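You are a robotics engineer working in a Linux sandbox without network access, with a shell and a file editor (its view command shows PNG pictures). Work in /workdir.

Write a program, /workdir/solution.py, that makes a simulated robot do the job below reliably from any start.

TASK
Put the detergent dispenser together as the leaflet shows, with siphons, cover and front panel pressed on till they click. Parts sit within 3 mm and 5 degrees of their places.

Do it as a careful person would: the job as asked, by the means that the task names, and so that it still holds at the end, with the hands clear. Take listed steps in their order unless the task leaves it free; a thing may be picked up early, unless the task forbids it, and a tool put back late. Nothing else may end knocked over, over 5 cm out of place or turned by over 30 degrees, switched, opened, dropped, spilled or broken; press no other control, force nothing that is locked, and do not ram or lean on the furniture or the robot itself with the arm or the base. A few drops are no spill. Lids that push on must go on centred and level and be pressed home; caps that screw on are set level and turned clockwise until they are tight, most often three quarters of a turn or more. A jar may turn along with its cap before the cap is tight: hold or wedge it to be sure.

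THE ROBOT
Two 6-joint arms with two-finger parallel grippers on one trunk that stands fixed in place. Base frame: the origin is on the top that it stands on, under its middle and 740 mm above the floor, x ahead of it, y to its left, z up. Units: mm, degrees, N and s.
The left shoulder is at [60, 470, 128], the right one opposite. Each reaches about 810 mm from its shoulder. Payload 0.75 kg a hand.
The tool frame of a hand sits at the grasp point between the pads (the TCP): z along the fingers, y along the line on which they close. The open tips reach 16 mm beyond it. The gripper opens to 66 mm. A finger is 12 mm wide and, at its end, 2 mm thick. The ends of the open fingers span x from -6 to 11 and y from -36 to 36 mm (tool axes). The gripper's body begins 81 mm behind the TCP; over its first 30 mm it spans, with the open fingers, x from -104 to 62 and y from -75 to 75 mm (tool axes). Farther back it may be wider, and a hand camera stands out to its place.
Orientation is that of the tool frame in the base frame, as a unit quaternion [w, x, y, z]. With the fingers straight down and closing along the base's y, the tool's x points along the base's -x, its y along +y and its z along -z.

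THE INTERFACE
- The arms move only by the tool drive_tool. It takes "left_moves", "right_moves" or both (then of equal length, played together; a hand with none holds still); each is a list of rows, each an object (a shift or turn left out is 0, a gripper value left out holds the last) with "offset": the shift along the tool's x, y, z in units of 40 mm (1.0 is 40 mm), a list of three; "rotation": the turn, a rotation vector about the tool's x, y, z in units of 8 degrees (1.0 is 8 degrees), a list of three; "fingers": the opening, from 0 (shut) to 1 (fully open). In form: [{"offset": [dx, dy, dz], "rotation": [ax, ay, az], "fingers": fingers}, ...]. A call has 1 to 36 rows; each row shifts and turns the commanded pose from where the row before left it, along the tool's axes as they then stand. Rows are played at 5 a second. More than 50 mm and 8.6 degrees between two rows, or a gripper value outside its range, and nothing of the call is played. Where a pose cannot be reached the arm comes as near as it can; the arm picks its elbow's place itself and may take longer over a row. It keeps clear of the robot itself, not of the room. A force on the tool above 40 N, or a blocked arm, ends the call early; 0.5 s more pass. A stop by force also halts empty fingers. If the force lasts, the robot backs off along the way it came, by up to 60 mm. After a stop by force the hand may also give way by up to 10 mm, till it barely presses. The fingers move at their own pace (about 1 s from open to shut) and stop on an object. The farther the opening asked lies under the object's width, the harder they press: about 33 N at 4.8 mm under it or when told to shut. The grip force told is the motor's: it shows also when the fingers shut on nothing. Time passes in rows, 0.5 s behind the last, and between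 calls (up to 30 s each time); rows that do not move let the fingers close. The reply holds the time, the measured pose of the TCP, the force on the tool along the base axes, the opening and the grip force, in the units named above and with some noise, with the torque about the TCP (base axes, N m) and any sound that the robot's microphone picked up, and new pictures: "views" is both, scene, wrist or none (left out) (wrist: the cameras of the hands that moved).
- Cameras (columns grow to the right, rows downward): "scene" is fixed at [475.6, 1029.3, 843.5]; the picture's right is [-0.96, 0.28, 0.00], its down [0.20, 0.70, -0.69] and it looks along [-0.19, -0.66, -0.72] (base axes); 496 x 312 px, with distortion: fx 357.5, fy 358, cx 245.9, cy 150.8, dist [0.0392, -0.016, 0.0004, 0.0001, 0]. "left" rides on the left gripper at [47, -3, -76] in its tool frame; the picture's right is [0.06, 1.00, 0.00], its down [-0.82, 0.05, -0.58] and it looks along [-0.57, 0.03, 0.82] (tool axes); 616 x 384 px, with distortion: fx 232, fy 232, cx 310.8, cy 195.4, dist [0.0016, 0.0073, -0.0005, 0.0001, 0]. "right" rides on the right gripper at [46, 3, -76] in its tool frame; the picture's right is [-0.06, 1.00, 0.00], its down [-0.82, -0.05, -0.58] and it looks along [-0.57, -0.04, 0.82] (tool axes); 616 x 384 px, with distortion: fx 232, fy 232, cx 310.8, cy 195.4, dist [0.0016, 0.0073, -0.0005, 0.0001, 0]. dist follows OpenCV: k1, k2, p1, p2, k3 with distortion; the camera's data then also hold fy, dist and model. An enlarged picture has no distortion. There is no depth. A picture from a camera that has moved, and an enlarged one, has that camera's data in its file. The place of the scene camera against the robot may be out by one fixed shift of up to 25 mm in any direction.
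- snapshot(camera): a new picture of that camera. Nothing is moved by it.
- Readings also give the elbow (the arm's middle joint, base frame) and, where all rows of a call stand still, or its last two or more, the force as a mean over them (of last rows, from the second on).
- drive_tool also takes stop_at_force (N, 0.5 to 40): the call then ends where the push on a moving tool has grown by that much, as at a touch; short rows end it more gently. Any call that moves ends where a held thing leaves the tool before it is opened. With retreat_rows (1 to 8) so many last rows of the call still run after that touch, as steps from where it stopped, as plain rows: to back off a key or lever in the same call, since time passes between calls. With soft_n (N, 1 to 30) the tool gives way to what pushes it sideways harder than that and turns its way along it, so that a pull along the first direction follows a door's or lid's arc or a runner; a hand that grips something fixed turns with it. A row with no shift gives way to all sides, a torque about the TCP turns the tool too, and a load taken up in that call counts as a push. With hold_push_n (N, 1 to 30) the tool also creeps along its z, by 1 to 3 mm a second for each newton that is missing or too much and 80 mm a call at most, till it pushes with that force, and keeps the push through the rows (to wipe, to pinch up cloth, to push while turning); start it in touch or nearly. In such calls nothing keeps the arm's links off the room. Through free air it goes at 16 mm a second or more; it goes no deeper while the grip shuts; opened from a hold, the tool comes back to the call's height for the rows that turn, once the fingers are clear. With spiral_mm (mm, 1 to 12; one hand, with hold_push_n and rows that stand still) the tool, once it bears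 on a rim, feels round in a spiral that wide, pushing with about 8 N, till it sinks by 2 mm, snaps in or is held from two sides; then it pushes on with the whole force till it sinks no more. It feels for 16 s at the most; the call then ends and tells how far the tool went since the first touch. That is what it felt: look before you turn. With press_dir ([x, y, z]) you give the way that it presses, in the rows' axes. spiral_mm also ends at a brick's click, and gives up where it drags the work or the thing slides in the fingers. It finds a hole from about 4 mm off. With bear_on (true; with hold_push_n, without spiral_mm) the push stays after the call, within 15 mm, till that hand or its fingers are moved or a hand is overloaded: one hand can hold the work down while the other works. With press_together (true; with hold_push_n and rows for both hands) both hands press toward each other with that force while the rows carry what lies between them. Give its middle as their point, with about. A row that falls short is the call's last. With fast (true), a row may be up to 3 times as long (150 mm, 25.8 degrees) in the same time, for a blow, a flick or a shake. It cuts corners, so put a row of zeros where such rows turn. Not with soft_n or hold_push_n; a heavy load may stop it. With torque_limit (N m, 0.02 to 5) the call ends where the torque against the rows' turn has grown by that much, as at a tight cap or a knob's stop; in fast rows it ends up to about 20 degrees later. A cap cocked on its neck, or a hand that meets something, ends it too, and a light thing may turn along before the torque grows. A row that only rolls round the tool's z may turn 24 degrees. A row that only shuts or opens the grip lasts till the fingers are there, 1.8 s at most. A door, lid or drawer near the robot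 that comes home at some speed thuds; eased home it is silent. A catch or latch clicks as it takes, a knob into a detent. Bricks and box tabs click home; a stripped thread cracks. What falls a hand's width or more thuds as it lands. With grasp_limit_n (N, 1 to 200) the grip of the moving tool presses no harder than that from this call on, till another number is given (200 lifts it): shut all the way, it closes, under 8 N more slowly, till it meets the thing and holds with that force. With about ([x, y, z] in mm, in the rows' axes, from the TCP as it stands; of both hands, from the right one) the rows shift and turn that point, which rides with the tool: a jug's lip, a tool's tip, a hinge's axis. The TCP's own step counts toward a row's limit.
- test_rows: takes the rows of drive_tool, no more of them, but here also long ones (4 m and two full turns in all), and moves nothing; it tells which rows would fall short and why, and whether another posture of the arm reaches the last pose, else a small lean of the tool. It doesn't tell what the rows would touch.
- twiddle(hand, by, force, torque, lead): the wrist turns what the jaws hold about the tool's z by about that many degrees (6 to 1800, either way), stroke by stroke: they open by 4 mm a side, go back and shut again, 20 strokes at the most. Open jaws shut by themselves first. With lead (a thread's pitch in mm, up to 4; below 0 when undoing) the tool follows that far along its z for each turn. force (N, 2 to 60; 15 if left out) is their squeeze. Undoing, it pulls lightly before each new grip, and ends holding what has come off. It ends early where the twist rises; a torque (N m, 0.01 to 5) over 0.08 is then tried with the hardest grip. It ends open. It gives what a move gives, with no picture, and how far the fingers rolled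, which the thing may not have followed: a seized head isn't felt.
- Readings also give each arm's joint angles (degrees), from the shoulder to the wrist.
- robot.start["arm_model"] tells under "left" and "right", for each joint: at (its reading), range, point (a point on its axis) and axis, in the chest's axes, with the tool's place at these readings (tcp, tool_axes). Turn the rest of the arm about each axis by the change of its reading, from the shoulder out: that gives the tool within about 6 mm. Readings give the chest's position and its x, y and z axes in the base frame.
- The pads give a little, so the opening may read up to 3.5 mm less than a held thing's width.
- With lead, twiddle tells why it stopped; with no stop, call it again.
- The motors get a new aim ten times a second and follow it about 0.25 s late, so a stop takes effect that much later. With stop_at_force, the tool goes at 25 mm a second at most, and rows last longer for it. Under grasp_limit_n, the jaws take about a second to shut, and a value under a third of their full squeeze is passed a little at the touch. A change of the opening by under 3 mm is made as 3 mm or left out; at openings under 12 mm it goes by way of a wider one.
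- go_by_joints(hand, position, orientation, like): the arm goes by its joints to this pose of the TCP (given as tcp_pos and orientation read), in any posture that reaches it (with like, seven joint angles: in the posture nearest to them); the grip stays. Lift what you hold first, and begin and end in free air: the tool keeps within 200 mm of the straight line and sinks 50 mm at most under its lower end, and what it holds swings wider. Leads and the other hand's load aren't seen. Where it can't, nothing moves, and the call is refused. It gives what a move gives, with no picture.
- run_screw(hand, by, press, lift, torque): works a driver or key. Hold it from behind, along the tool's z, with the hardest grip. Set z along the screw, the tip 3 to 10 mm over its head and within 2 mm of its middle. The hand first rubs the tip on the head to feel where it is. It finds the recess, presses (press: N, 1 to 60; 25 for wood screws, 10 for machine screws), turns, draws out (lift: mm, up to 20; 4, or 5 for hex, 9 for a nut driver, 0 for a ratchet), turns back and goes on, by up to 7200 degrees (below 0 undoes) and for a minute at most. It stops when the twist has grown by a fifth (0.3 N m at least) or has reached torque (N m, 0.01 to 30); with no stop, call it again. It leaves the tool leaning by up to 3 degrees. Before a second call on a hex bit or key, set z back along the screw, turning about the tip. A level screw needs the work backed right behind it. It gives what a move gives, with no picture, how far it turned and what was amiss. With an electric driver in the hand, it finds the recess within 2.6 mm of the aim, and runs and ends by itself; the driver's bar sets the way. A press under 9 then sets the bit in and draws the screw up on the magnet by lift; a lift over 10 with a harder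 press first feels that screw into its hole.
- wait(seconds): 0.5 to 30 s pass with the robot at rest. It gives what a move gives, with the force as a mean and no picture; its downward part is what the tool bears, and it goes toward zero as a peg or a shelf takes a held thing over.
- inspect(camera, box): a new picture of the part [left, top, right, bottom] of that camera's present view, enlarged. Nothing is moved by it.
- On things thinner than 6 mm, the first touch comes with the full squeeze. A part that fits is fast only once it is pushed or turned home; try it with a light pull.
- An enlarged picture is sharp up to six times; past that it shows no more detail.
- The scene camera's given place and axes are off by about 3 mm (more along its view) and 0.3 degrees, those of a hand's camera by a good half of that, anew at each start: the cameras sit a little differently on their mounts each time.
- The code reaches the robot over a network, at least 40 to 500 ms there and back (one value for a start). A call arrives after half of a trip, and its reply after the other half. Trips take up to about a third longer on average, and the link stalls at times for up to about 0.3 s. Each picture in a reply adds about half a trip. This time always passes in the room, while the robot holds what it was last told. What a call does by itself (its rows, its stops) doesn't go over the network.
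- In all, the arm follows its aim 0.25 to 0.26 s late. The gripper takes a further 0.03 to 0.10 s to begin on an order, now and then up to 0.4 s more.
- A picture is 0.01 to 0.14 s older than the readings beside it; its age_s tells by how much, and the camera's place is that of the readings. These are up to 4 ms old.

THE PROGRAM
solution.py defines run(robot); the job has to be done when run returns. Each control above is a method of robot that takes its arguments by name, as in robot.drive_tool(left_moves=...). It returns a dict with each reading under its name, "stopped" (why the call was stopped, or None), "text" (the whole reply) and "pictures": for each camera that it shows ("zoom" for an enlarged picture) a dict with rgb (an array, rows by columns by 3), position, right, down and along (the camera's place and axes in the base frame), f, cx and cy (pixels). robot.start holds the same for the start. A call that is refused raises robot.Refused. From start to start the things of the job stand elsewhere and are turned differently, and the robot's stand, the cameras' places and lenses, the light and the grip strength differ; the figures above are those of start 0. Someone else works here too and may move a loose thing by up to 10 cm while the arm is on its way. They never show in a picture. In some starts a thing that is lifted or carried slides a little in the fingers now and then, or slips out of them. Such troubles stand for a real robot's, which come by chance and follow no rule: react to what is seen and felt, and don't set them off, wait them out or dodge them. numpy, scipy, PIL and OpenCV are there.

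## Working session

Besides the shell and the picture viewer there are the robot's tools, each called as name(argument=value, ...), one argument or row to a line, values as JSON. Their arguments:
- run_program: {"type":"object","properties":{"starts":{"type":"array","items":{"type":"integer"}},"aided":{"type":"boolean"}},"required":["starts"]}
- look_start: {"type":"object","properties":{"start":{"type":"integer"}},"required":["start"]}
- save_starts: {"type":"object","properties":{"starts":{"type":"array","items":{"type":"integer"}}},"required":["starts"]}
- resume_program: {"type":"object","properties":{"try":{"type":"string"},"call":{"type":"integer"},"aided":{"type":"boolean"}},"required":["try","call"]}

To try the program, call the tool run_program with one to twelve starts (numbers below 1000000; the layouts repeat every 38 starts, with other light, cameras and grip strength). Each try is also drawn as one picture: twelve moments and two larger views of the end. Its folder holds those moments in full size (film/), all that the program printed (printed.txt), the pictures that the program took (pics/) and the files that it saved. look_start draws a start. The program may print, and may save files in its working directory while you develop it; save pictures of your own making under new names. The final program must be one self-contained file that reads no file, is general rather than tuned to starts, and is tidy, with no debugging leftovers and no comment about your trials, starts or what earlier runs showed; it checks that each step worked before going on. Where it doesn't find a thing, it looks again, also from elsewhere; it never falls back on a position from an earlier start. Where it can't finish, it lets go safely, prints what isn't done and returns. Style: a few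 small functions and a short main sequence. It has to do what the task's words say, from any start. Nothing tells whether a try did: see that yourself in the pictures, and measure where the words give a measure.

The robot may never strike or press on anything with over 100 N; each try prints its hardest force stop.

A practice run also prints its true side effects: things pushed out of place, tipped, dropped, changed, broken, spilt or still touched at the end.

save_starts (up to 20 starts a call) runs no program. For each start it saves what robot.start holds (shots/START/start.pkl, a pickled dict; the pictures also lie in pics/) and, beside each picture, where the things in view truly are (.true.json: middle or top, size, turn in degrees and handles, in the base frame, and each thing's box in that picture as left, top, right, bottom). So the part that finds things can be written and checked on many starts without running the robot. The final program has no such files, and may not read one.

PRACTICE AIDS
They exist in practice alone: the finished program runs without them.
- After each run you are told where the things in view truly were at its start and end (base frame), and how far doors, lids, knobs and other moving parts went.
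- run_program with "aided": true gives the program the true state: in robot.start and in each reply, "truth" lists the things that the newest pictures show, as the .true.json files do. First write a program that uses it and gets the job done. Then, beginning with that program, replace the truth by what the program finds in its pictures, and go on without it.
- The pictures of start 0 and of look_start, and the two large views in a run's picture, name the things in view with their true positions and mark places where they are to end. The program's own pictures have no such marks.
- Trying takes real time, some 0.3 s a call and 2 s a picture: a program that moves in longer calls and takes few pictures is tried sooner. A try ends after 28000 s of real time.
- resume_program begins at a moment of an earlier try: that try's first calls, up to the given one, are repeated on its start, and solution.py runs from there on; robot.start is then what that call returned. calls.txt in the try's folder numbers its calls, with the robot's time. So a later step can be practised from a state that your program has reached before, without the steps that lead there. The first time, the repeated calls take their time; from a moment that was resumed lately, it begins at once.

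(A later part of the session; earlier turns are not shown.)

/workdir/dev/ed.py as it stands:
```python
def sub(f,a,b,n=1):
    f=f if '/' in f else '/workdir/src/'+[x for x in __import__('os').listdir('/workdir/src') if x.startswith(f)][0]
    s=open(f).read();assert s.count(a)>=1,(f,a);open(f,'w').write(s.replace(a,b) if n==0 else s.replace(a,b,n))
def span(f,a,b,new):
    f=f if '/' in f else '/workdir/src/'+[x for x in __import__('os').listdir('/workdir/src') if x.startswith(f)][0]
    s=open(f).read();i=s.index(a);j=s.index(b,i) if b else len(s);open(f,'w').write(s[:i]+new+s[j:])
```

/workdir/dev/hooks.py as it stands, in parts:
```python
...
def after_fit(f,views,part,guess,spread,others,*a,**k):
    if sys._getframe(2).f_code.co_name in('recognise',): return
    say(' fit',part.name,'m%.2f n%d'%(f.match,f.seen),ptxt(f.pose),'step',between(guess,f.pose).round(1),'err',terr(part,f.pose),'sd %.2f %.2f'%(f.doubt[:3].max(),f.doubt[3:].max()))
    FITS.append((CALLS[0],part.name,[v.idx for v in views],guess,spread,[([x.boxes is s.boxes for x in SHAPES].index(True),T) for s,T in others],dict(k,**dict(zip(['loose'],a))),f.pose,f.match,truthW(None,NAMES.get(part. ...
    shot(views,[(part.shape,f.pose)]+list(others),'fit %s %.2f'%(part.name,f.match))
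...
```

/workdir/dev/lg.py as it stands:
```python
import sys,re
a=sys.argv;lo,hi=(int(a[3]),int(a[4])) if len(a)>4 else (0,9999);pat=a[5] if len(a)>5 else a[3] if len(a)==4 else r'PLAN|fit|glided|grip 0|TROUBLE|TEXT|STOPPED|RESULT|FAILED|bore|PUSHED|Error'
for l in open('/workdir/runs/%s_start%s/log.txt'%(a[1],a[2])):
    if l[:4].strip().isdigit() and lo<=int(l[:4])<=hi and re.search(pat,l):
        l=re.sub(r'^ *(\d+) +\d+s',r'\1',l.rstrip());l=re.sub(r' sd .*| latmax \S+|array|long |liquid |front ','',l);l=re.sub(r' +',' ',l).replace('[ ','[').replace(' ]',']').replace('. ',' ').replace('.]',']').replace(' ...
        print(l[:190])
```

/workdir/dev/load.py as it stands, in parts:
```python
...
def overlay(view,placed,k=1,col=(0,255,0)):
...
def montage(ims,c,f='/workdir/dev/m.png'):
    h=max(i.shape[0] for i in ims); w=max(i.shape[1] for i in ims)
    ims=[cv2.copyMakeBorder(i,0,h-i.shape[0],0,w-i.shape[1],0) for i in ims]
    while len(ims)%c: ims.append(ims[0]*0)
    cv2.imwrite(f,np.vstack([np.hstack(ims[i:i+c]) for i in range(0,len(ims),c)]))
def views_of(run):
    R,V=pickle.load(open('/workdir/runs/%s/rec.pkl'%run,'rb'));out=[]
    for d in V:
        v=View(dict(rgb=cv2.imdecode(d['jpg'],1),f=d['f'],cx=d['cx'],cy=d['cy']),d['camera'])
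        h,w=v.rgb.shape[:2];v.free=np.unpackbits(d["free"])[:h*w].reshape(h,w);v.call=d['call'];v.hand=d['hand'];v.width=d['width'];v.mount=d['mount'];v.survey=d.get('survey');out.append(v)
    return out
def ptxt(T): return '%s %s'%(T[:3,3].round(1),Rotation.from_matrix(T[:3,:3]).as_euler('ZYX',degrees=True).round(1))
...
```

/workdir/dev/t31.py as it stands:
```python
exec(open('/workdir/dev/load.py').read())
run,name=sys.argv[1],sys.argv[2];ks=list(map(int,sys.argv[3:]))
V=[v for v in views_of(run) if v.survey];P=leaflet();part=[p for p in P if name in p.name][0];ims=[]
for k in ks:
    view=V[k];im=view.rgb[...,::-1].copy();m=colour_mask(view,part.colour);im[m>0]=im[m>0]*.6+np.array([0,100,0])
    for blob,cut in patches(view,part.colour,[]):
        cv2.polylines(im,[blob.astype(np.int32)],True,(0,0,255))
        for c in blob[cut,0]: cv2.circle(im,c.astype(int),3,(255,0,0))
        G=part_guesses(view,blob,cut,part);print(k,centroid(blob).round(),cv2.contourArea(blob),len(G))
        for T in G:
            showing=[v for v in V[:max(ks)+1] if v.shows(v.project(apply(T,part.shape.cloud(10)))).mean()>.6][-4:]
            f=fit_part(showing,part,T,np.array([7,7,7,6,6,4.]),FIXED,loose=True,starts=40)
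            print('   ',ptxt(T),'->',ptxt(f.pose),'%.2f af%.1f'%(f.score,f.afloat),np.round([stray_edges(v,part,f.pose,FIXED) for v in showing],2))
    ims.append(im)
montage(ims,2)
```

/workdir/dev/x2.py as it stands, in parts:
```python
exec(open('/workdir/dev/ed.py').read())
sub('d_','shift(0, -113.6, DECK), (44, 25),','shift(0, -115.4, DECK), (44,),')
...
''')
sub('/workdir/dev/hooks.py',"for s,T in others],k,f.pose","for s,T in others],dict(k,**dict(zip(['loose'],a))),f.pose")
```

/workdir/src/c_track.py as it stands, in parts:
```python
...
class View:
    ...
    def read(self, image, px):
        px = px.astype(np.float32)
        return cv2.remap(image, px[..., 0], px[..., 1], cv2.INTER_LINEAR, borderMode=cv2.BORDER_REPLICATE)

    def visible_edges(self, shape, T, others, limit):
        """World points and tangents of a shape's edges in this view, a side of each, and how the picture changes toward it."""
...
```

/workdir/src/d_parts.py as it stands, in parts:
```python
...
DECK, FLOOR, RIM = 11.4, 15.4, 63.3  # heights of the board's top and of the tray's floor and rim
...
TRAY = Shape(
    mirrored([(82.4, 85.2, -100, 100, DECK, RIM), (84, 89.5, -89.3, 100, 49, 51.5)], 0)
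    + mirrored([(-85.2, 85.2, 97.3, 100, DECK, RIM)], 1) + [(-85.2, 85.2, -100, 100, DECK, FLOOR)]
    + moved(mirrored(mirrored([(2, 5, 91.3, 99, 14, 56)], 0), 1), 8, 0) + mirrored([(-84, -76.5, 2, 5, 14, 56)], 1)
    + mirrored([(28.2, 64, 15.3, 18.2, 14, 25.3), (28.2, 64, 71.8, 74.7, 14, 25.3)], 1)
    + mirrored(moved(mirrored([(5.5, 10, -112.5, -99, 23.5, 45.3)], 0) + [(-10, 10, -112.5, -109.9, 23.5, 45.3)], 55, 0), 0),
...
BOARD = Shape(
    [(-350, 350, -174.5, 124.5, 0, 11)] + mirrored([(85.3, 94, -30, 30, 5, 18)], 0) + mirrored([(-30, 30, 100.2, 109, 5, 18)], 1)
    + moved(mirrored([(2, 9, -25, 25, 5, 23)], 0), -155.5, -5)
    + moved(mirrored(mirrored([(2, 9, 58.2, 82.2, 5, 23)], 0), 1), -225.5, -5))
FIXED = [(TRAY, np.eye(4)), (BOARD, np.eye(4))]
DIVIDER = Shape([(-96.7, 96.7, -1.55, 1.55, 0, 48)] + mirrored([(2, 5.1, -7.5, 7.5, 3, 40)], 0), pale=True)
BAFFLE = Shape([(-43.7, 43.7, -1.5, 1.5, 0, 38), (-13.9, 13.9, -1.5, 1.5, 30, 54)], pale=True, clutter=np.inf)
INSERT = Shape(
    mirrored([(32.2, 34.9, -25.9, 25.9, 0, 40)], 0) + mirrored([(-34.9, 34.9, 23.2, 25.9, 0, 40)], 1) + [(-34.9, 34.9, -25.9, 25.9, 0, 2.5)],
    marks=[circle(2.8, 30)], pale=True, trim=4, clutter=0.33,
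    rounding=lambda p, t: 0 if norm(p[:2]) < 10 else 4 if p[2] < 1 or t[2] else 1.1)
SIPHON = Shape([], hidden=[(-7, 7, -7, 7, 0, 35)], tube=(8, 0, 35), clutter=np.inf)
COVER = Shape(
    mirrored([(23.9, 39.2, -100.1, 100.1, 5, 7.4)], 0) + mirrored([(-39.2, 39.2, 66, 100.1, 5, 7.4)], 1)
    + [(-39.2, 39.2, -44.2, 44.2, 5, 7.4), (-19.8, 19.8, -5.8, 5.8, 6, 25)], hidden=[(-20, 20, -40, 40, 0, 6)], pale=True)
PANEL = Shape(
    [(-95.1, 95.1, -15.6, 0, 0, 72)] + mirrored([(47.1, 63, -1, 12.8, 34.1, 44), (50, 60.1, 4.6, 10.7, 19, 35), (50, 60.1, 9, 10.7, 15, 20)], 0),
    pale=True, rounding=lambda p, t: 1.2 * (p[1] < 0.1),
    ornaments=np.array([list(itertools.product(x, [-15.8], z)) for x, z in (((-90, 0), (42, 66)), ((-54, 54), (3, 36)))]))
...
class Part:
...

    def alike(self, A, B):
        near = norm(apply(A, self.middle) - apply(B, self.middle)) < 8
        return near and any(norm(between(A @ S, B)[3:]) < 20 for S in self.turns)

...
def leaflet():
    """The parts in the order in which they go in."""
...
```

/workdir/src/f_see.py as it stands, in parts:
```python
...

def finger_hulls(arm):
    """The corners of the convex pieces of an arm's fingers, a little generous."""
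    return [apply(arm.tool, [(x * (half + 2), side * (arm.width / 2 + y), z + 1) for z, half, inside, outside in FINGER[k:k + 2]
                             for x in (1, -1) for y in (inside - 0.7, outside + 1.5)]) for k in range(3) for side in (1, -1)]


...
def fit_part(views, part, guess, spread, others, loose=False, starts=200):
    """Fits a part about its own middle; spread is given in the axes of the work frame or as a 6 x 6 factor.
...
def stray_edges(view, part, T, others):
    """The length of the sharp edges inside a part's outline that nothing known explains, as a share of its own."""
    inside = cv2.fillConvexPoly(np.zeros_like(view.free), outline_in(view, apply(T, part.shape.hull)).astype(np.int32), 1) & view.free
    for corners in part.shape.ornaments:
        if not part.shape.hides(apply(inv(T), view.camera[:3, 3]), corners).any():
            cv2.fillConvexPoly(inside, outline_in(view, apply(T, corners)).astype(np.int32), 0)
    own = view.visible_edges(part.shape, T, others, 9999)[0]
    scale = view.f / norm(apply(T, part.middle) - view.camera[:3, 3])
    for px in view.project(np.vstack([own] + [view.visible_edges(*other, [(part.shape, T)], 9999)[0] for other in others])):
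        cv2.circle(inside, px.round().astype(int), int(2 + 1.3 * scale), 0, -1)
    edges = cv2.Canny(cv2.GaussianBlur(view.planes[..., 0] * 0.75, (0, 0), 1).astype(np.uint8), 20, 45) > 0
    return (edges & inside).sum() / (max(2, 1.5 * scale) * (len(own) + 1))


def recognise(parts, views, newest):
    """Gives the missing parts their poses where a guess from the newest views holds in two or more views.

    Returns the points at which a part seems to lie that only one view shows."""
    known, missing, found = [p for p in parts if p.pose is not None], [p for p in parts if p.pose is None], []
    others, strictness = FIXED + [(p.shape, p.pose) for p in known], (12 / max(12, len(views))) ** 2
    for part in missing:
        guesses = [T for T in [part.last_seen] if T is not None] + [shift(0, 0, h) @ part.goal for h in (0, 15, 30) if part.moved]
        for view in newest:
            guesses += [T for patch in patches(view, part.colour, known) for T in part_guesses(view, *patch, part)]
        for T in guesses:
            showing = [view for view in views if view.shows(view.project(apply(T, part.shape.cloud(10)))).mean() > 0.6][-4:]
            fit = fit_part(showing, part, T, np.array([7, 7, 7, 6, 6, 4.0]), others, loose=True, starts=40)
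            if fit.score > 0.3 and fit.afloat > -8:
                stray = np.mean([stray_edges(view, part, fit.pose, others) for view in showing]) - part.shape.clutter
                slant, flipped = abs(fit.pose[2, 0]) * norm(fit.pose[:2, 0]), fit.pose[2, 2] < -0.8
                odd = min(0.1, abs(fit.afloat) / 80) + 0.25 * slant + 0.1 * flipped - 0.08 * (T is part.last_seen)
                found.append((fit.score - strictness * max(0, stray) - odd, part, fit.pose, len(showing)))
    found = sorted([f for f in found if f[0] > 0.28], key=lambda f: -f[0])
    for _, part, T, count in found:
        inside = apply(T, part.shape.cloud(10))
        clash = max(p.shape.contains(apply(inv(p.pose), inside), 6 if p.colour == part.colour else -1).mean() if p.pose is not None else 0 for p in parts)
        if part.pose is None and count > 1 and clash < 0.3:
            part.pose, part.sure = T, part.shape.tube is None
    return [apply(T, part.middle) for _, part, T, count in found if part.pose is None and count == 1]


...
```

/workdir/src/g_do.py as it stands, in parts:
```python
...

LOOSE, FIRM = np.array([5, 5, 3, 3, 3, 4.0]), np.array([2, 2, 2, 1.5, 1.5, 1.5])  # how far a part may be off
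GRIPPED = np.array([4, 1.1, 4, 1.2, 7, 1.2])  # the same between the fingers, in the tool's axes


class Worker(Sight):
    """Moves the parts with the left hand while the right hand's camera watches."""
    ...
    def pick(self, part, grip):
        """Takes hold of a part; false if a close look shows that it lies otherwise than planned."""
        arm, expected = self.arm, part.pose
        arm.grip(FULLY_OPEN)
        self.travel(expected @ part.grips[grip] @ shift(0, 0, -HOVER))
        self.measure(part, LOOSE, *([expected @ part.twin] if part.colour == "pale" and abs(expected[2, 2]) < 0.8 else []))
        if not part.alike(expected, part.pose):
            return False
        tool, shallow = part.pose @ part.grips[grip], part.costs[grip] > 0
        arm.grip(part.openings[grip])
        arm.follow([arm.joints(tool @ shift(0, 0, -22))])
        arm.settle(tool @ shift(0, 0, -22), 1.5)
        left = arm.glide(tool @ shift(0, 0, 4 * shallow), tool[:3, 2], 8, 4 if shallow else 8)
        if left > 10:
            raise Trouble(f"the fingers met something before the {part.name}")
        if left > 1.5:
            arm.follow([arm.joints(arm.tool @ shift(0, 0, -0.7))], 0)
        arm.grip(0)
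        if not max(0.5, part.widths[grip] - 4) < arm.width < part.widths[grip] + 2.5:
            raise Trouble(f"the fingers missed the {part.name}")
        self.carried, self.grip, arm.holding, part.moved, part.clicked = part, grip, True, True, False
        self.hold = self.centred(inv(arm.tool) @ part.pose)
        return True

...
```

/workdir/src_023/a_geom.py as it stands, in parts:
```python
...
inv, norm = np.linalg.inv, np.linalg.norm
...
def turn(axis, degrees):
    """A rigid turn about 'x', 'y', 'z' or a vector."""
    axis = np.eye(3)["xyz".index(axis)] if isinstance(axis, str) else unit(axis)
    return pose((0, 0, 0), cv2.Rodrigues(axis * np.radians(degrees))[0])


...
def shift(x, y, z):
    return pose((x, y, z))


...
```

```bash
cd /workdir; grep -h "FOUND front panel" runs/025*/log.txt | cut -c1-150; python3 dev/t31.py 025_start234 panel 2 3 | cut -c1-200;python3 dev/t31.py 025_start260 panel 4 5 | cut -c1-200; python3 dev/t31.py 025_start246 panel 4 5 | cut -c1-200
```

```text
  23 141s FOUND front panel -- truth (array([-298.4,   -5.2,   47. ]), 135.0, 0, [11.0, 83.0])
  16 125s FOUND front panel [-298.5   -5.2   12.5] [-90.   -0.1  -0.6] mid [-299.5   -5.1   48.5] truth (array([-298.4,   -5.2,   47. ]), 135.0, 0, [1
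  16 121s FOUND front panel [-334.9   -5.6   10.7] [-90.   -0.5 -29.4] mid [-318.5   -5.3   42.7] truth (array([-298.4,   -5.2,   47. ]), 135.0, 0, [1
  16 123s FOUND front panel [-298.3   -4.8   12. ] [-90.    0.   -0.5] mid [-299.4   -4.8   48. ] truth (array([-298.4,   -5.2,   47. ]), 135.0, 0, [1
  30 156s FOUND front panel [-351.6   17.6   27.3] [-21.4  -4.9  91.7] mid [-364.6  -15.9   24.8] truth (array([-362.7,  -15.8,   24. ]), -156.0, 92, 
  24 147s FOUND front panel [-298.7   -5.4   12.9] [-90.   -0.1  -0.6] mid [-299.7   -5.3   48.9] truth (array([-298.4,   -5.2,   47. ]), 135.0, 0, [1
  28 153s FOUND front panel [-361.6   37.5   28.7] [24.1  0.  90.2] mid [-346.9    4.7   27.1] truth (array([-345.8,    5.4,   25. ]), -111.0, 90, [11
  17 119s FOUND front panel [-298.7   -5.2   13. ] [-90.1   0.2  -0.6] mid [-299.7   -5.3   49.1] truth (array([-298.4,   -5.2,   47. ]), 135.0, 0, [1
  16 122s FOUND front panel [-298.6   -5.    12.9] [-89.9   0.2  -0.7] mid [-299.5   -5.1   49. ] truth (array([-298.4,   -5.2,   47. ]), 135.0, 0, [1
  16 126s FOUND front panel [-298.5   -5.1   11.7] [-90.   -0.2  -0.6] mid [-299.5   -5.    47.7] truth (array([-298.4,   -5.2,   47. ]), 135.0, 0, [1
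  24 147s FOUND front panel [-329.4   -4.5   16.1] [89.9 -0.1 12.5] mid [-320.2   -4.6   50.9] truth (array([-298.4,   -5.2,   47. ]), 135.0, 0, [11.0
  22 139s FOUND front panel [-298.7   -4.5   13.1] [-90.1   0.4  -0.7] mid [-299.6   -4.7   49.1] truth (array([-298.4,   -5.2,   47. ]), 135.0, 0, [1
2 [193. 248.] 284.5 0
2 [188.  98.] 371.5 0
2 [269. 168.] 1494.5 0
2 [161. 154.] 7569.0 4
    [-312.   -24.2   39.9] [-84.3 -14.3 -22.1] -> [-305.9   -6.6    7.9] [-89.8  -1.1  -6.5] 0.58 af-7.6 [0.14 0.42]
    [-332.6  -17.8   30.4] [-87.4  -8.5 -36. ] -> [-334.9   -5.6   10.7] [-90.   -0.5 -29.4] 0.37 af-2.3 [0. 0.]
    [-284.7   30.2  108.3] [-61.1 -35.9 121.4] -> [-283.5   27.5  107.4] [-66.1 -38.6 132.7] 0.13 af-10.4 [0.11 0.54]
    [-329.1   -0.1   62.4] [ 68.4 -26.1  41. ] -> [-324.     4.3   60.1] [ 69.7 -31.7  35. ] 0.11 af-8.9 [0.25 0.63]
3 [227. 221.] 7804.5 2
    [-298.5   -5.7   11.4] [-90.6   0.    0. ] -> [-298.1   -6.3    8. ] [-89.9  -0.7  -0.2] 0.59 af-6.4 [0.38 0.36]
    [-312.4   -5.7   11.4] [90.  0.  0.] -> [-319.7   -4.6    4.9] [89.9 -0.4  4.1] 0.61 af-8.3 [0.26 0.  ]
3 [291. 163.] 1218.0 0
4 [222. 232.] 9476.5 4
    [-302.5   -6.3   14.1] [-89.6  -1.6  -4.2] -> [-298.7   -5.2   13.5] [-90.1  -0.1  -0.6] 0.57 af2.8 [0.08 0.1 ]
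    [-314.2   -4.8   11.4] [89.9  0.   0. ] -> [-314.1   -5.3   13.6] [90.   0.2  0.4] 0.57 af2.7 [0.08 0.14]
    [-289.5   39.4  122.7] [-67.5 -47.6 133.5] -> [-291.8   48.5  128.1] [-57.7 -41.9 132.7] 0.09 af8.4 [0.53 0.05]
    [-288.8  -48.5  118.7] [-113.3   44.2  128.7] -> [-285.9  -46.9  120.9] [-107.9   43.6  132. ] 0.09 af1.2 [0.66 0.14]
4 [283. 162.] 1577.0 0
5 [327. 311.] 270.0 0
5 [282. 326.] 7137.5 4
    [-330.9   -9.2   20.4] [94.7  2.9 15.6] -> [-329.4   -4.5   16.1] [89.9 -0.1 12.5] 0.57 af2.1 [0.   0.05]
    [-311.1   -4.1   12.2] [-88.6   0.5  -5.9] -> [-305.2   -4.8   12.9] [-90.1   0.   -5.7] 0.49 af2.3 [0.21 0.12]
    [-294.5  -16.    90.7] [-89.2   9.3 132. ] -> [-297.    -8.4   87.3] [-90.   -0.  133.3] 0.31 af15.0 [0.49 0.03]
    [-293.3   10.3   86.1] [-73.9 -12.2 127.1] -> [-300.9   15.    82.7] [-79.7 -14.3 132.1] 0.16 af-5.0 [0.59 0.03]
5 [208. 291.] 187.0 0
5 [274. 232.] 1222.5 4
    [-244.9    1.5   21.9] [84.8 -2.6 23.1] -> [-231.4    7.9   22.4] [ 84.4 -13.8  13.7] 0.17 af-15.2 [0.59 0.43]
    [-238.2   -4.8   40.5] [91.7 13.6 26.8] -> [-241.    -1.9   27.9] [94.6 11.6 22.2] 0.13 af-8.4 [0.83 0.37]
    [-246.8   17.6   61.2] [ 83.  -27.   28.2] -> [-243.    22.4   47.3] [ 82.7 -17.5  30.1] 0.16 af-0.2 [0.85 0.37]
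    [-205.9  -36.   118.7] [-113.3   44.2  128.7] -> [-201.7  -30.7  118. ] [-116.2   47.7  120.9] 0.10 af4.8 [0.69 0.4 ]
4 [223. 232.] 9411.0 4
    [-298.9   -5.5   11.4] [-90.6   0.    0. ] -> [-298.7   -5.4   12.9] [-90.   -0.1  -0.6] 0.65 af2.0 [0.17 0.11]
    [-313.8   -5.3   11.4] [89.9  0.   0. ] -> [-314.1   -5.5   13.1] [90.1  0.2  0.5] 0.64 af1.9 [0.09 0.17]
    [-289.1   39.4  122.7] [-67.5 -47.6 133.5] -> [-294.1   49.4  123.7] [-58.2 -41.7 133.8] 0.09 af7.4 [0.58 0.06]
    [-288.4  -48.9  118.7] [-113.3   44.2  128.7] -> [-285.3  -47.   120.9] [-107.3   42.6  132.1] 0.10 af2.3 [0.78 0.14]
4 [280. 157.] 1311.0 0
5 [286. 327.] 6674.0 4
    [-331.    -9.4   20.4] [94.7  2.9 15.6] -> [-314.1   -5.5   13.1] [90.1  0.2  0.5] 0.64 af1.9 [0.09 0.17]
    [-311.1   -4.2   12.2] [-88.6   0.5  -5.9] -> [-298.7   -5.4   12.9] [-90.   -0.1  -0.6] 0.65 af2.0 [0.17 0.11]
    [-294.7  -16.1   90.7] [-89.2   9.3 132. ] -> [-297.1   -8.6   86.9] [-90.    0.1 133.9] 0.32 af14.1 [0.53 0.04]
    [-293.4   10.2   86.1] [-73.9 -12.2 127.1] -> [-298.1    9.5   86.7] [-75.8 -19.2 131.6] 0.15 af-6.4 [0.7  0.06]
5 [330. 311.] 236.5 0
5 [211. 292.] 175.0 0
5 [278. 233.] 963.0 4
    [-244.6    2.    21.9] [84.8 -2.6 23.1] -> [-230.5    3.1   23.1] [ 85.7 -11.   13.1] 0.18 af-9.9 [0.69 0.49]
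    [-238.1   -4.4   40.5] [91.7 13.6 26.8] -> [-227.8   15.1   31.4] [90.   0.2 13.1] 0.22 af16.3 [0.64 0.44]
    [-246.6   17.9   61.2] [ 83.  -27.   28.2] -> [-244.8   31.3   51.5] [ 77.2 -29.4  34.9] 0.13 af-14.4 [0.82 0.41]
    [-205.6  -35.6  118.7] [-113.3   44.2  128.7] -> [-203.6  -26.6  120.7] [-112.2   43.7  128.6] 0.10 af4.8 [0.76 0.35]
```

View /workdir/dev/m.png

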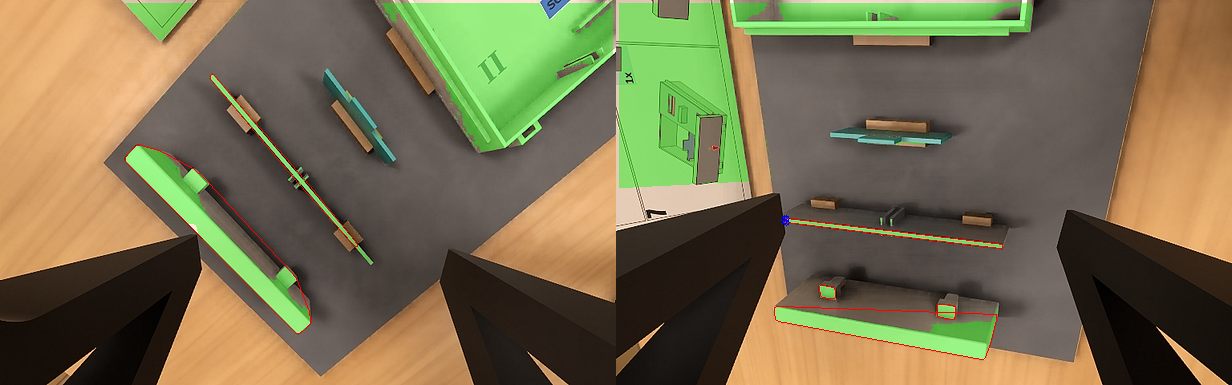

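```bash
cd /workdir; for s in 211 234 232 237; do grep locate runs/025_start$s/log.txt | cut -c1-100 | head -6; echo; done; python3 - <<'E'
exec(open('/workdir/dev/load.py').read())
ims=[]
for r in ('025_start211','025_start234'):
    V=views_of(r);P=leaflet()
    T=shift(-298.5,-5.2,DECK)@turn('z',-90)
    ims+=[overlay(v,[(PANEL,T),(DIVIDER,P[0].last_seen)]+FIXED,3)[:750,500:1848] for v in V if v.call>9][:1]
montage(ims,1)
E
```

```text
   2   4s locate l  m0.57 n530 [  4.  -10.8   3.1   1.3   0.7  -0.1]
   5  13s locate l  m0.65 n483 [ 8.8 -4.   1.1 -0.3 -0.   0.1]
   8  22s locate l  m0.76 n641 [-0.3  3.4  0.8 -0.1 -0.1  0.1]
  11  75s locate l  m0.65 n683 [-2.7  1.9 -5.3 -0.7 -0.6 -0.1]
  15  86s locate l  m0.65 n640 [ 4.7 -3.1  5.6 -0.   0.8 -0.1]
  19 122s locate l  m0.56 n365 [-5.  -2.6  3.6 -0.   0.8 -0.1]

   2   5s locate l  m0.60 n523 [-3.4 18.2  3.5 -2.4 -0.4 -0.4]
   5  17s locate l  m0.65 n481 [ 6.6 -2.8  1.8 -0.2  0.  -0.1]
   8  25s locate l  m0.74 n637 [-2.3  5.2  1.  -0.1 -0.1  0.2]
  11  87s locate l  m0.70 n703 [-4.3  3.1 -2.5 -0.3 -0.6 -0.1]
  15  98s locate l  m0.68 n642 [5.3 0.8 5.8 0.  0.4 0. ]

   2   4s locate l  m0.53 n544 [ 0.1  0.1  4.5 -0.2  0.2 -0.7]
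   5  16s locate l  m0.64 n527 [2.8 0.9 0.1 0.1 0.1 0.2]
   9  27s locate l  m0.66 n630 [-0.6  0.6  0.3 -0.2 -0.   0.4]
  12  91s locate l  m0.67 n670 [ 1.5  4.   1.9 -0.   0.3 -0.3]
  15  99s locate l  m0.63 n733 [ 3.3  0.5 -1.4 -0.2  0.3 -0.2]

   2   5s locate l  m0.55 n548 [  0.7 -19.8   2.2   2.5   0.1  -0. ]
   5  15s locate l  m0.61 n485 [ 1.3 -1.3 -2.4 -0.4  0.1 -0.1]
   8  21s locate l  m0.67 n632 [-0.  -0.  -1.6  0.   0.2  0.1]
  11  80s locate l  m0.66 n670 [-0.4 -2.1 -0.3 -0.4  0.2 -0. ]
  15  93s locate l  m0.55 n676 [ 3.   0.3 -1.1  0.3 -0.3 -0.2]
```

View /workdir/dev/m.png

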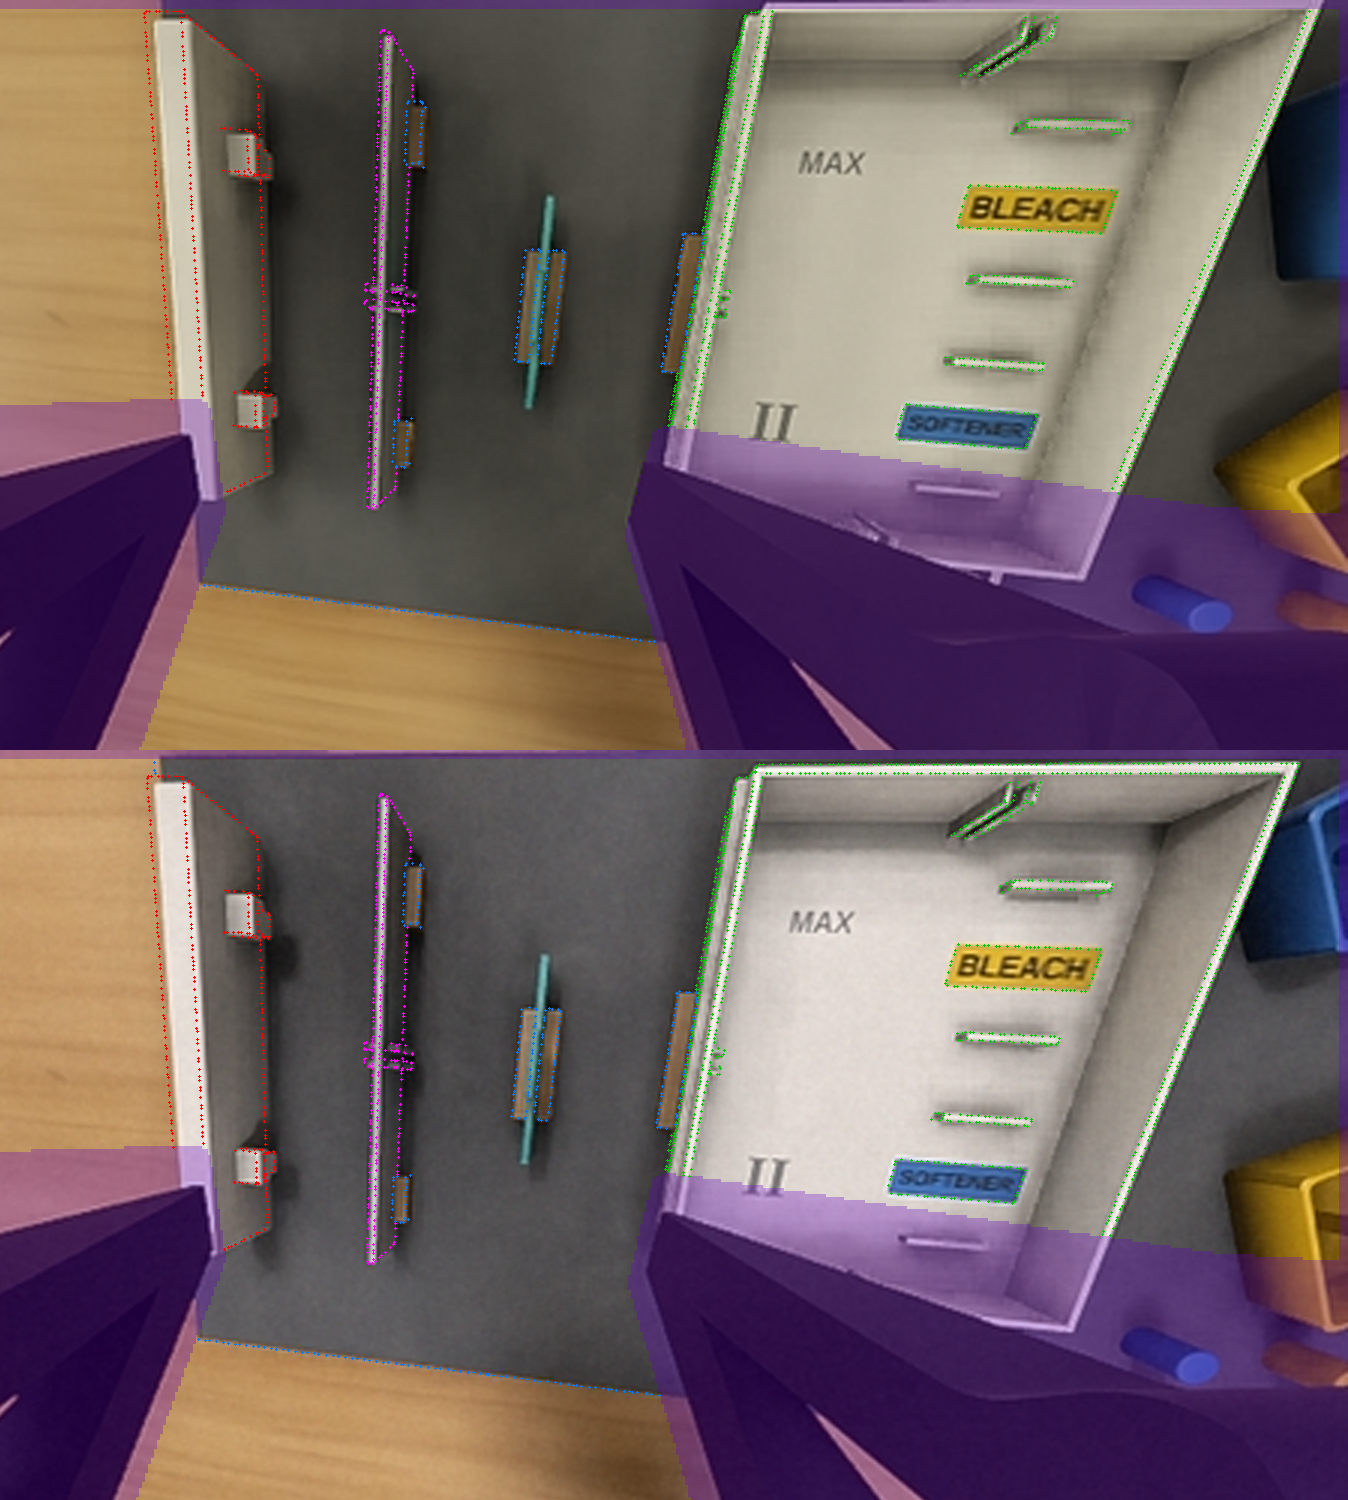

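```bash
cd /workdir; cat > dev/t34.py <<'E'
exec(open('/workdir/dev/load.py').read())
import os
P=leaflet()[-1];SH=[TRAY,BOARD,DIVIDER,BAFFLE,INSERT,SIPHON,COVER,PANEL]
face=shift(0,-7.8,0)@turn('z',180)@shift(0,7.8,0)
for run in sorted(glob.glob('/workdir/runs/02[1-4]*')):
    if not os.path.exists(run+'/fits.pkl'): continue
    F=[f for f in pickle.load(open(run+'/fits.pkl','rb')) if 'panel' in f[1] and f[6].get('loose') and f[7][2,2]>.9]
    if not F: continue
    V=views_of(os.path.basename(run));out=[]
    for f in F:
        vs=[V[i] for i in f[2]];oth=[(SH[i],T) for i,T in f[5]]
        a,b=[fit_part(vs,P,T,LOOSE,oth,True) for T in (f[3],f[3]@face)]
        out.append('%d: %.2f/%.2f (%.2f/%.2f)'%(f[0],a.score,b.score,stray_edges(vs[0],P,a.pose,oth),stray_edges(vs[0],P,b.pose,oth)))
    print(os.path.basename(run),'  '.join(out),flush=True)
E
python3 dev/t34.py
```

```text
021_start34 1033: 0.62/0.55 (0.00/0.00)
021_start8 569: 0.59/0.64 (0.17/0.90)  574: 0.67/0.53 (0.00/0.00)
022_start33 552: 0.55/0.61 (0.05/0.13)  556: 0.67/0.52 (0.00/0.02)
022_start40 466: 0.54/0.61 (0.12/0.38)  470: 0.65/0.50 (0.01/0.01)
022_start43 456: 0.57/0.50 (0.00/0.00)
022_start45 529: 0.55/0.62 (0.11/0.19)  533: 0.68/0.61 (0.00/0.00)
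023_start47 452: 0.57/0.45 (0.03/0.03)  651: 0.62/0.59 (0.01/0.00)
023_start49 432: 0.52/0.62 (0.10/0.27)  436: 0.69/0.50 (0.00/0.00)
023_start50 494: 0.52/0.61 (0.04/0.23)  498: 0.62/0.49 (0.00/0.00)
023_start52 400: 0.52/0.63 (0.06/0.20)  404: 0.66/0.49 (0.00/0.00)
023_start58 534: 0.51/0.64 (0.08/0.23)  538: 0.68/0.62 (0.00/0.00)
023_start63 546: 0.57/0.62 (0.07/0.15)  550: 0.70/0.62 (0.00/0.00)
023_start77 568: 0.55/0.62 (0.10/0.22)  572: 0.67/0.50 (0.02/0.00)
024_start200 477: 0.52/0.60 (0.06/0.26)  481: 0.69/0.51 (0.00/0.00)  502: 0.66/0.57 (0.00/0.00)
024_start203 425: 0.55/0.50 (0.05/0.07)
024_start214 529: 0.56/0.63 (0.12/0.57)  534: 0.66/0.51 (0.00/0.00)
024_start217 798: 0.53/0.53 (0.08/0.55)  802: 0.68/0.51 (0.00/0.00)
024_start220 512: 0.54/0.58 (0.05/0.19)  516: 0.69/0.49 (0.00/0.00)
024_start226 443: 0.49/0.57 (0.02/0.14)  447: 0.61/0.48 (0.01/0.02)
```

```bash
cd /workdir; python3 - <<'E'
exec(open('dev/ed.py').read())
sub('d_','''    def alike(self, A, B):
''','''    def look_alikes(self, T):
        """The poses of a pale part that are easily taken for this one: lying the other way up, or standing back to front."""
        if abs(T[2, 2]) < 0.8:
            return [T @ self.twin] * (self.colour == "pale")
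        return [T @ shift(0, self.shape.boxes[0, 1].sum(), 0) @ turn("z", 180)] * (len(self.turns) == 1)

    def alike(self, A, B):
''')
sub('g_','''*([expected @ part.twin] if part.colour == "pale" and abs(expected[2, 2]) < 0.8 else []))''','''*part.look_alikes(expected))''')
sub('f_','''    inside = cv2.fillConvexPoly(np.zeros_like''','''    T = fit_part([view], part, T, FIRM, others, starts=20).pose
    inside = cv2.fillConvexPoly(np.zeros_like''')
sub('g_','''LOOSE, FIRM = np.array([5, 5, 3, 3, 3, 4.0]), np.array([2, 2, 2, 1.5, 1.5, 1.5])  # how far a part may be off
GRIPPED = np.array([4, 1.1, 4, 1.2, 7, 1.2])  # the same between the fingers, in the tool's axes


''','')
sub('f_','''def finger_hulls''','''LOOSE, FIRM = np.array([5, 5, 3, 3, 3, 4.0]), np.array([2, 2, 2, 1.5, 1.5, 1.5])  # how far a part may be off
GRIPPED = np.array([4, 1.1, 4, 1.2, 7, 1.2])  # the same between the fingers, in the tool's axes


def finger_hulls''')
span('f_','                slant, flipped =','                found.append','''                odd = min(0.1, abs(fit.afloat) / 80) + part.oddness(fit.pose) - 0.08 * (T is part.last_seen)
''')
sub('d_','''    def look_alikes(''','''    def oddness(self, T):
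        """How unlikely the part is to lie so: aslant along its length, leaning, or upside down."""
        up = np.abs(T[2, :3])
        leaning = np.arccos(min(1, max(up[2], norm(up[:2]) if self.shape.tube else up[:2].max())))
        return 0.25 * up[0] * norm(T[:2, 0]) * (not self.shape.tube) + min(0.1, leaning / 2) + 0.1 * (T[2, 2] < -0.8)

    def look_alikes(''')
sub('/workdir/dev/hooks.py',"in('recognise',)","in('recognise','stray_edges')")
E
timeout 570 python3 dev/rtest.py 025 024_start2{17,03,14,00,20,26} 022 023 2>&1 | cut -c1-220 | tail -60
```

```text
025_start211 6 views 19s MISSING front panel
025_start232 4 views 16s 
025_start234 4 views 16s MISSING front panel
025_start237 4 views 17s 
025_start244 8 views 18s 
025_start246 6 views 21s 
025_start247 8 views 21s 
025_start250 4 views 19s 
025_start256 4 views 18s 
025_start257 4 views 18s 
025_start260 6 views 25s bleach siphon d3 a7
025_start263 6 views 22s 
024_start217 6 views 22s 
024_start203 4 views 19s 
024_start214 4 views 17s 
024_start200 6 views 23s 
024_start220 4 views 19s 
024_start226 6 views 20s 
022_start33 6 views 18s 
022_start39 6 views 21s 
022_start40 6 views 21s 
022_start43 4 views 19s 
022_start45 4 views 18s bleach siphon d3 a7
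023_start47 10 views 21s MISSING front panel
023_start49 4 views 17s softener siphon d19 a89
023_start50 6 views 20s 
023_start52 4 views 18s 
023_start58 4 views 18s 
023_start63 4 views 20s 
023_start65 11 views 19s 
023_start77 4 views 20s 
```

```bash
cd /workdir; python3 dev/t31.py 025_start234 panel 2 3 | cut -c1-200;python3 dev/t31.py 025_start211 panel 3 | cut -c1-200; python3 dev/t31.py 025_start211 panel 5 | cut -c1-200; python3 dev/lg.py 023 49 FOUND | head -8 | cut -c1-160; python3 - <<'E'
exec(open('/workdir/dev/load.py').read())
ims=[]
P=leaflet()[-1]
for r in ('025_start211','025_start234'):
    V=[v for v in views_of(r) if v.survey][2:4]
    T0=shift(-298.5,-5.2,DECK)@turn('z',-90)
    T0=fit_part(V,P,T0,np.array([7,7,7,6,6,4.]),FIXED,True,40).pose
    for view in V:
        f=fit_part([view],P,T0,FIRM,FIXED,starts=20);T=f.pose;print(ptxt(T),f.score)
        im=overlay(view,[(PANEL,T)]);edges = cv2.Canny(cv2.GaussianBlur(view.planes[..., 0] * 0.75, (0, 0), 1).astype(np.uint8), 20, 45) > 0
        im[edges]=(0,255,0);ims.append(cv2.resize(im[:,:400],None,fx=1.6,fy=1.6))
montage(ims,2)
E
```

```text
2 [193. 248.] 284.5 0
2 [188.  98.] 371.5 0
2 [269. 168.] 1494.5 0
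2 [161. 154.] 7569.0 4
    [-312.   -24.2   39.9] [-84.3 -14.3 -22.1] -> [-305.9   -6.6    7.9] [-89.8  -1.1  -6.5] 0.58 af-7.6 [0.35 0.39]
    [-332.6  -17.8   30.4] [-87.4  -8.5 -36. ] -> [-334.9   -5.6   10.7] [-90.   -0.5 -29.4] 0.37 af-2.3 [0. 0.]
    [-284.7   30.2  108.3] [-61.1 -35.9 121.4] -> [-283.5   27.5  107.4] [-66.1 -38.6 132.7] 0.13 af-10.4 [0.11 0.53]
    [-329.1   -0.1   62.4] [ 68.4 -26.1  41. ] -> [-324.     4.3   60.1] [ 69.7 -31.7  35. ] 0.11 af-8.9 [0.25 0.6 ]
3 [227. 221.] 7804.5 2
    [-298.5   -5.7   11.4] [-90.6   0.    0. ] -> [-298.1   -6.3    8. ] [-89.9  -0.7  -0.2] 0.59 af-6.4 [0.35 0.09]
    [-312.4   -5.7   11.4] [90.  0.  0.] -> [-319.7   -4.6    4.9] [89.9 -0.4  4.1] 0.61 af-8.3 [0.28 0.  ]
3 [291. 163.] 1218.0 0
3 [225. 222.] 7898.0 2
    [-298.5   -5.9   11.4] [-90.6   0.    0. ] -> [-297.1   -6.9    7.3] [-89.9  -0.9   0.4] 0.56 af-7.8 [0.37 0.02]
    [-312.5   -5.8   11.4] [89.9  0.   0. ] -> [-320.2   -4.5    3.2] [89.8 -0.6  4.4] 0.60 af-10.4 [0.37 0.  ]
3 [290. 166.] 1946.0 0
5 [206. 379.] 81.0 0
5 [400. 377.] 774.0 0
5 [325. 282.] 12477.5 4
    [-297.7   -4.7   11.4] [-90.6   0.    0. ] -> [-298.4   -6.5    7.9] [-89.7  -0.3  -1.4] 0.43 af-4.4 [0.37 0.02 0.   0.01]
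    [-300.7   -3.9   23.4] [-88.9   0.    0. ] -> [-298.4   -6.5    7.9] [-89.7  -0.3  -1.4] 0.43 af-4.4 [0.37 0.02 0.   0.01]
    [-297.3   14.3  113.9] [  86.5   22.1 -178.4] -> [-303.3    7.1  100.9] [ 84.8  15.3 177.1] 0.20 af-6.7 [0.45 0.37 0.22 0.06]
    [-306.3   20.4  127.5] [ 78.7  30.  163.2] -> [-307.    18.4  113.2] [ 79.8  29.1 159. ] 0.13 af-8.1 [0.5  0.54 0.17 0.52]
5 [141. 214.] 3162.0 0
15 FOUND divider [-226.8 -5.3 12.1] [90 0 1.8] mid [-226.1 -5.2 36.1] truth (([-224.9, -5.2, 35]), -45.0, 0, [11.0, 59.0])
15 FOUND baffle [-155.8 -5.2 11.8] [89.9 0 0.5] mid [-155.5 -5.2 38.8] truth (([-154.9, -4.5, 38]), -45.0, 0, [11.0, 65.0])
15 FOUND bleach insert [179.8 -20.1 12.3] [179.9 -0.9 -0.6] mid [180.1 -20.3 32.3] truth (([180.3, -20.1, 31]), -135.0, 0, [11.0, 51.0])
15 FOUND softener insert [145.7 85.8 13.6] [-89.7 2.3 2.4] mid [144.8 85 33.5] truth (([144.2, 85.3, 31]), 135.0, 0, [11.0, 51.0])
15 FOUND bleach siphon [210.3 -115.9 11.5] [148.9 -0.2 0.3] mid [210.3 -115.8 29] truth (([210 , -114.8, 29]), -135.0, 0, [11.0, 46.0])
15 FOUND softener siphon [172.9 -92.2 20.4] [-64.8 0 91.4] mid [157 -99.7 19.9] truth (([157 , -98.5, 19]), -88.0, 90, [11.0, 27.0])
15 FOUND cover [295.5 -5.5 12.5] [0 -0.2 0.2] mid [295.5 -5.5 25] truth (([295.6, -5.2, 24]), -135.0, 0, [11.0, 36.0])
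15 FOUND panel [-319.7 4.7 28.6] [80.9 0.1 90.7] mid [-284.2 -1 26.7] truth (([-282.8, -1 , 25]), -54.0, 90, [11.0, 40.0])
[-297.5   -6.5    7.3] [-89.8   0.1  -0.8] 0.6086067942052855
[-297.8   -5.2   11. ] [-90.    0.    0.3] 0.7366364880630972
[-298.3   -6.     8.1] [-89.9   0.   -1.1] 0.5984461049549947
[-298.1   -5.1   10.5] [-90.    0.    0.2] 0.7203549682094803
```

View /workdir/dev/m.png

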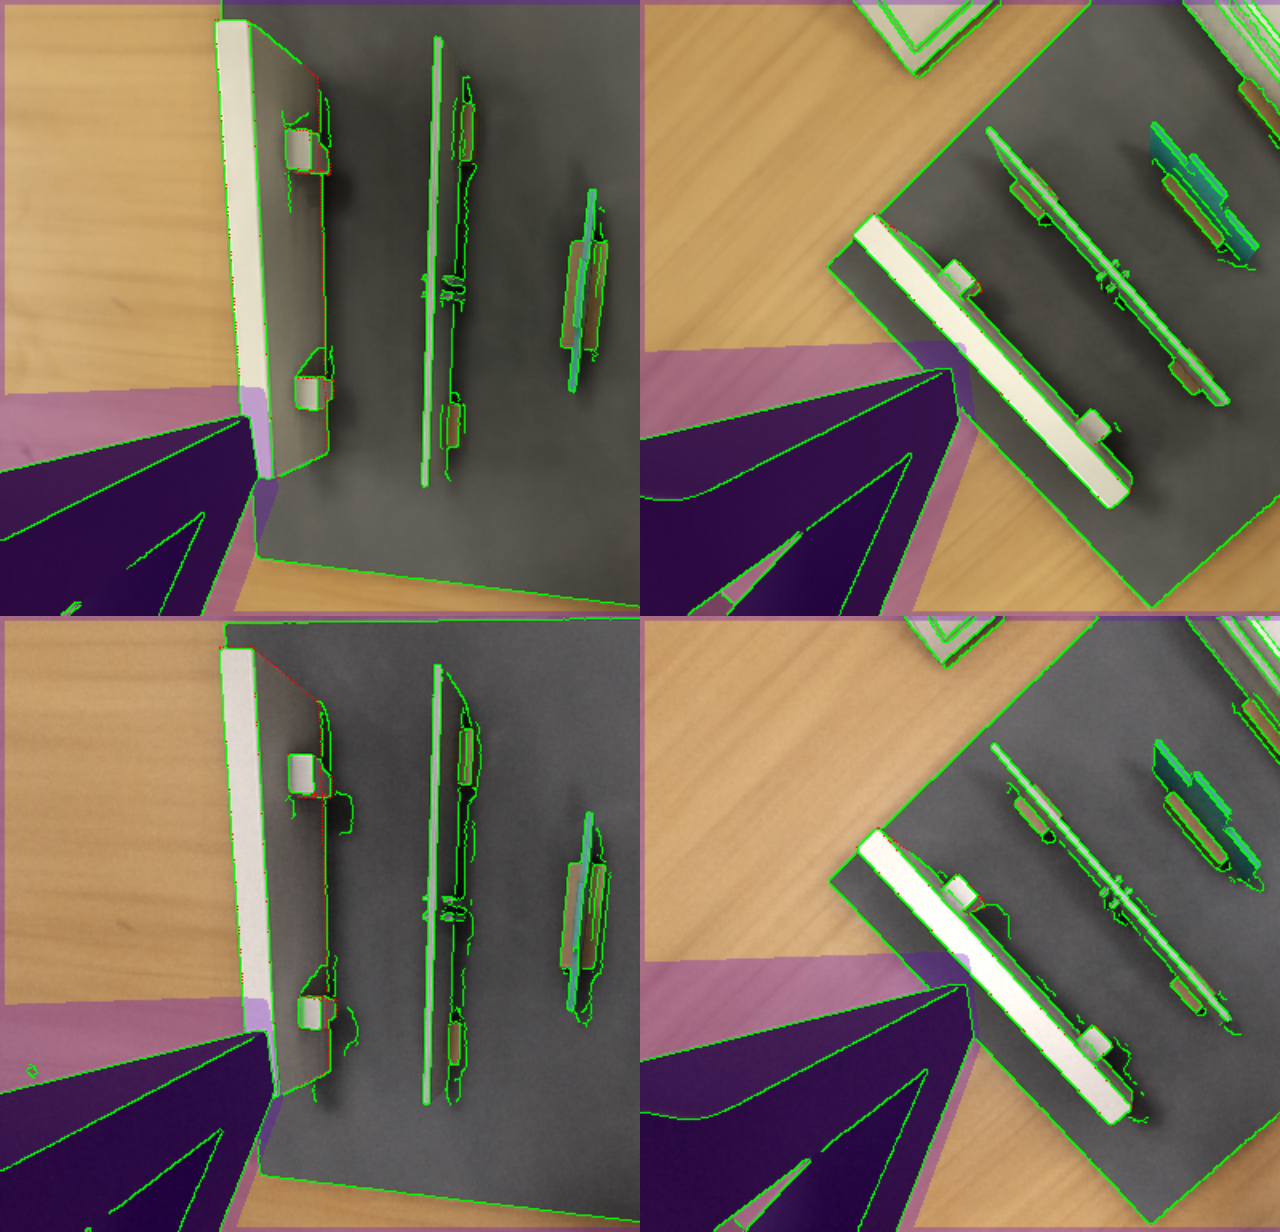

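```bash
cd /workdir; python3 - <<'E'
exec(open('dev/ed.py').read())
sub('f_','own = view.visible_edges(part.shape, T, others, 9999)[0]','own = view.visible_edges(part.shape, T, [], 9999)[0]')
E
python3 dev/t31.py 025_start234 panel 3 | cut -c1-200;python3 dev/t31.py 025_start211 panel 3 | cut -c1-200; python3 dev/t31.py 023_start49 "softener siphon" 0 1 | cut -c1-200; timeout 500 python3 dev/rtest.py 025 024_start2{17,03,14,00,20,26} 022 023 2>&1 | cut -c1-220 | grep -v "s $"
```

```text
3 [227. 221.] 7804.5 2
    [-298.5   -5.7   11.4] [-90.6   0.    0. ] -> [-298.1   -6.3    8. ] [-89.9  -0.7  -0.2] 0.59 af-6.4 [0.11 0.09]
    [-312.4   -5.7   11.4] [90.  0.  0.] -> [-319.7   -4.6    4.9] [89.9 -0.4  4.1] 0.61 af-8.3 [0.18 0.  ]
3 [291. 163.] 1218.0 0
3 [225. 222.] 7898.0 2
    [-298.5   -5.9   11.4] [-90.6   0.    0. ] -> [-297.1   -6.9    7.3] [-89.9  -0.9   0.4] 0.56 af-7.8 [0.13 0.02]
    [-312.5   -5.8   11.4] [89.9  0.   0. ] -> [-320.2   -4.5    3.2] [89.8 -0.6  4.4] 0.60 af-10.4 [0.21 0.  ]
3 [290. 166.] 1946.0 0
0 [388. 290.] 647.0 4
    [167.5 -95.5  15.2] [-10.  -27.2  10.7] -> [168.6 -95.3  16.1] [-11.5 -32.   14.5] 0.29 af2.8 [0.14 0.25]
    [169.5 -92.7  27.1] [ 88.4  -8.  -26.8] -> [168.5 -95.3  15.9] [ 89.4  -9.9 -32.9] 0.30 af3.4 [0.14 0.23]
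    [172.5 -92.7  19.4] [-65.2   0.   90. ] -> [172.9 -92.2  20.4] [-64.8  -0.   91.4] 0.59 af0.9 [0.15 0.21]
    [ 140.9 -107.6   19.4] [115.7   0.   90. ] -> [ 141.7 -107.    19.5] [115.4  -0.   88.4] 0.58 af0.8 [0.15 0.22]
0 [201. 302.] 3590.0 0
1 [255. 296.] 4155.5 0
1 [397. 164.] 731.5 4
    [ 145.5 -105.    21.8] [-164.9  -38.7   20.8] -> [ 145.9 -105.7   17.4] [-165.3  -41.4   20.3] 0.32 af3.9 [0.18 0.23]
    [170.3 -93.1  18.1] [ 32.2 -57.  -12.5] -> [171.2 -93.8  17.9] [ 33.4 -57.2 -14.8] 0.46 af-4.9 [0.18 0.23]
    [173.6 -92.4  19.4] [-65.2   0.   90. ] -> [172.9 -92.2  20.4] [-64.8  -0.   91.4] 0.59 af0.9 [0.15 0.21]
    [ 142.  -107.3   19.4] [115.7   0.   90. ] -> [ 141.7 -107.    19.5] [115.4  -0.   88.4] 0.58 af0.8 [0.15 0.22]
025_start211 6 views 18s front panel d4 a1
025_start234 4 views 16s front panel d4 a1
025_start260 6 views 26s bleach siphon d3 a7
022_start45 4 views 19s bleach siphon d3 a7
023_start47 10 views 23s MISSING front panel
023_start49 4 views 19s softener siphon d19 a89
```

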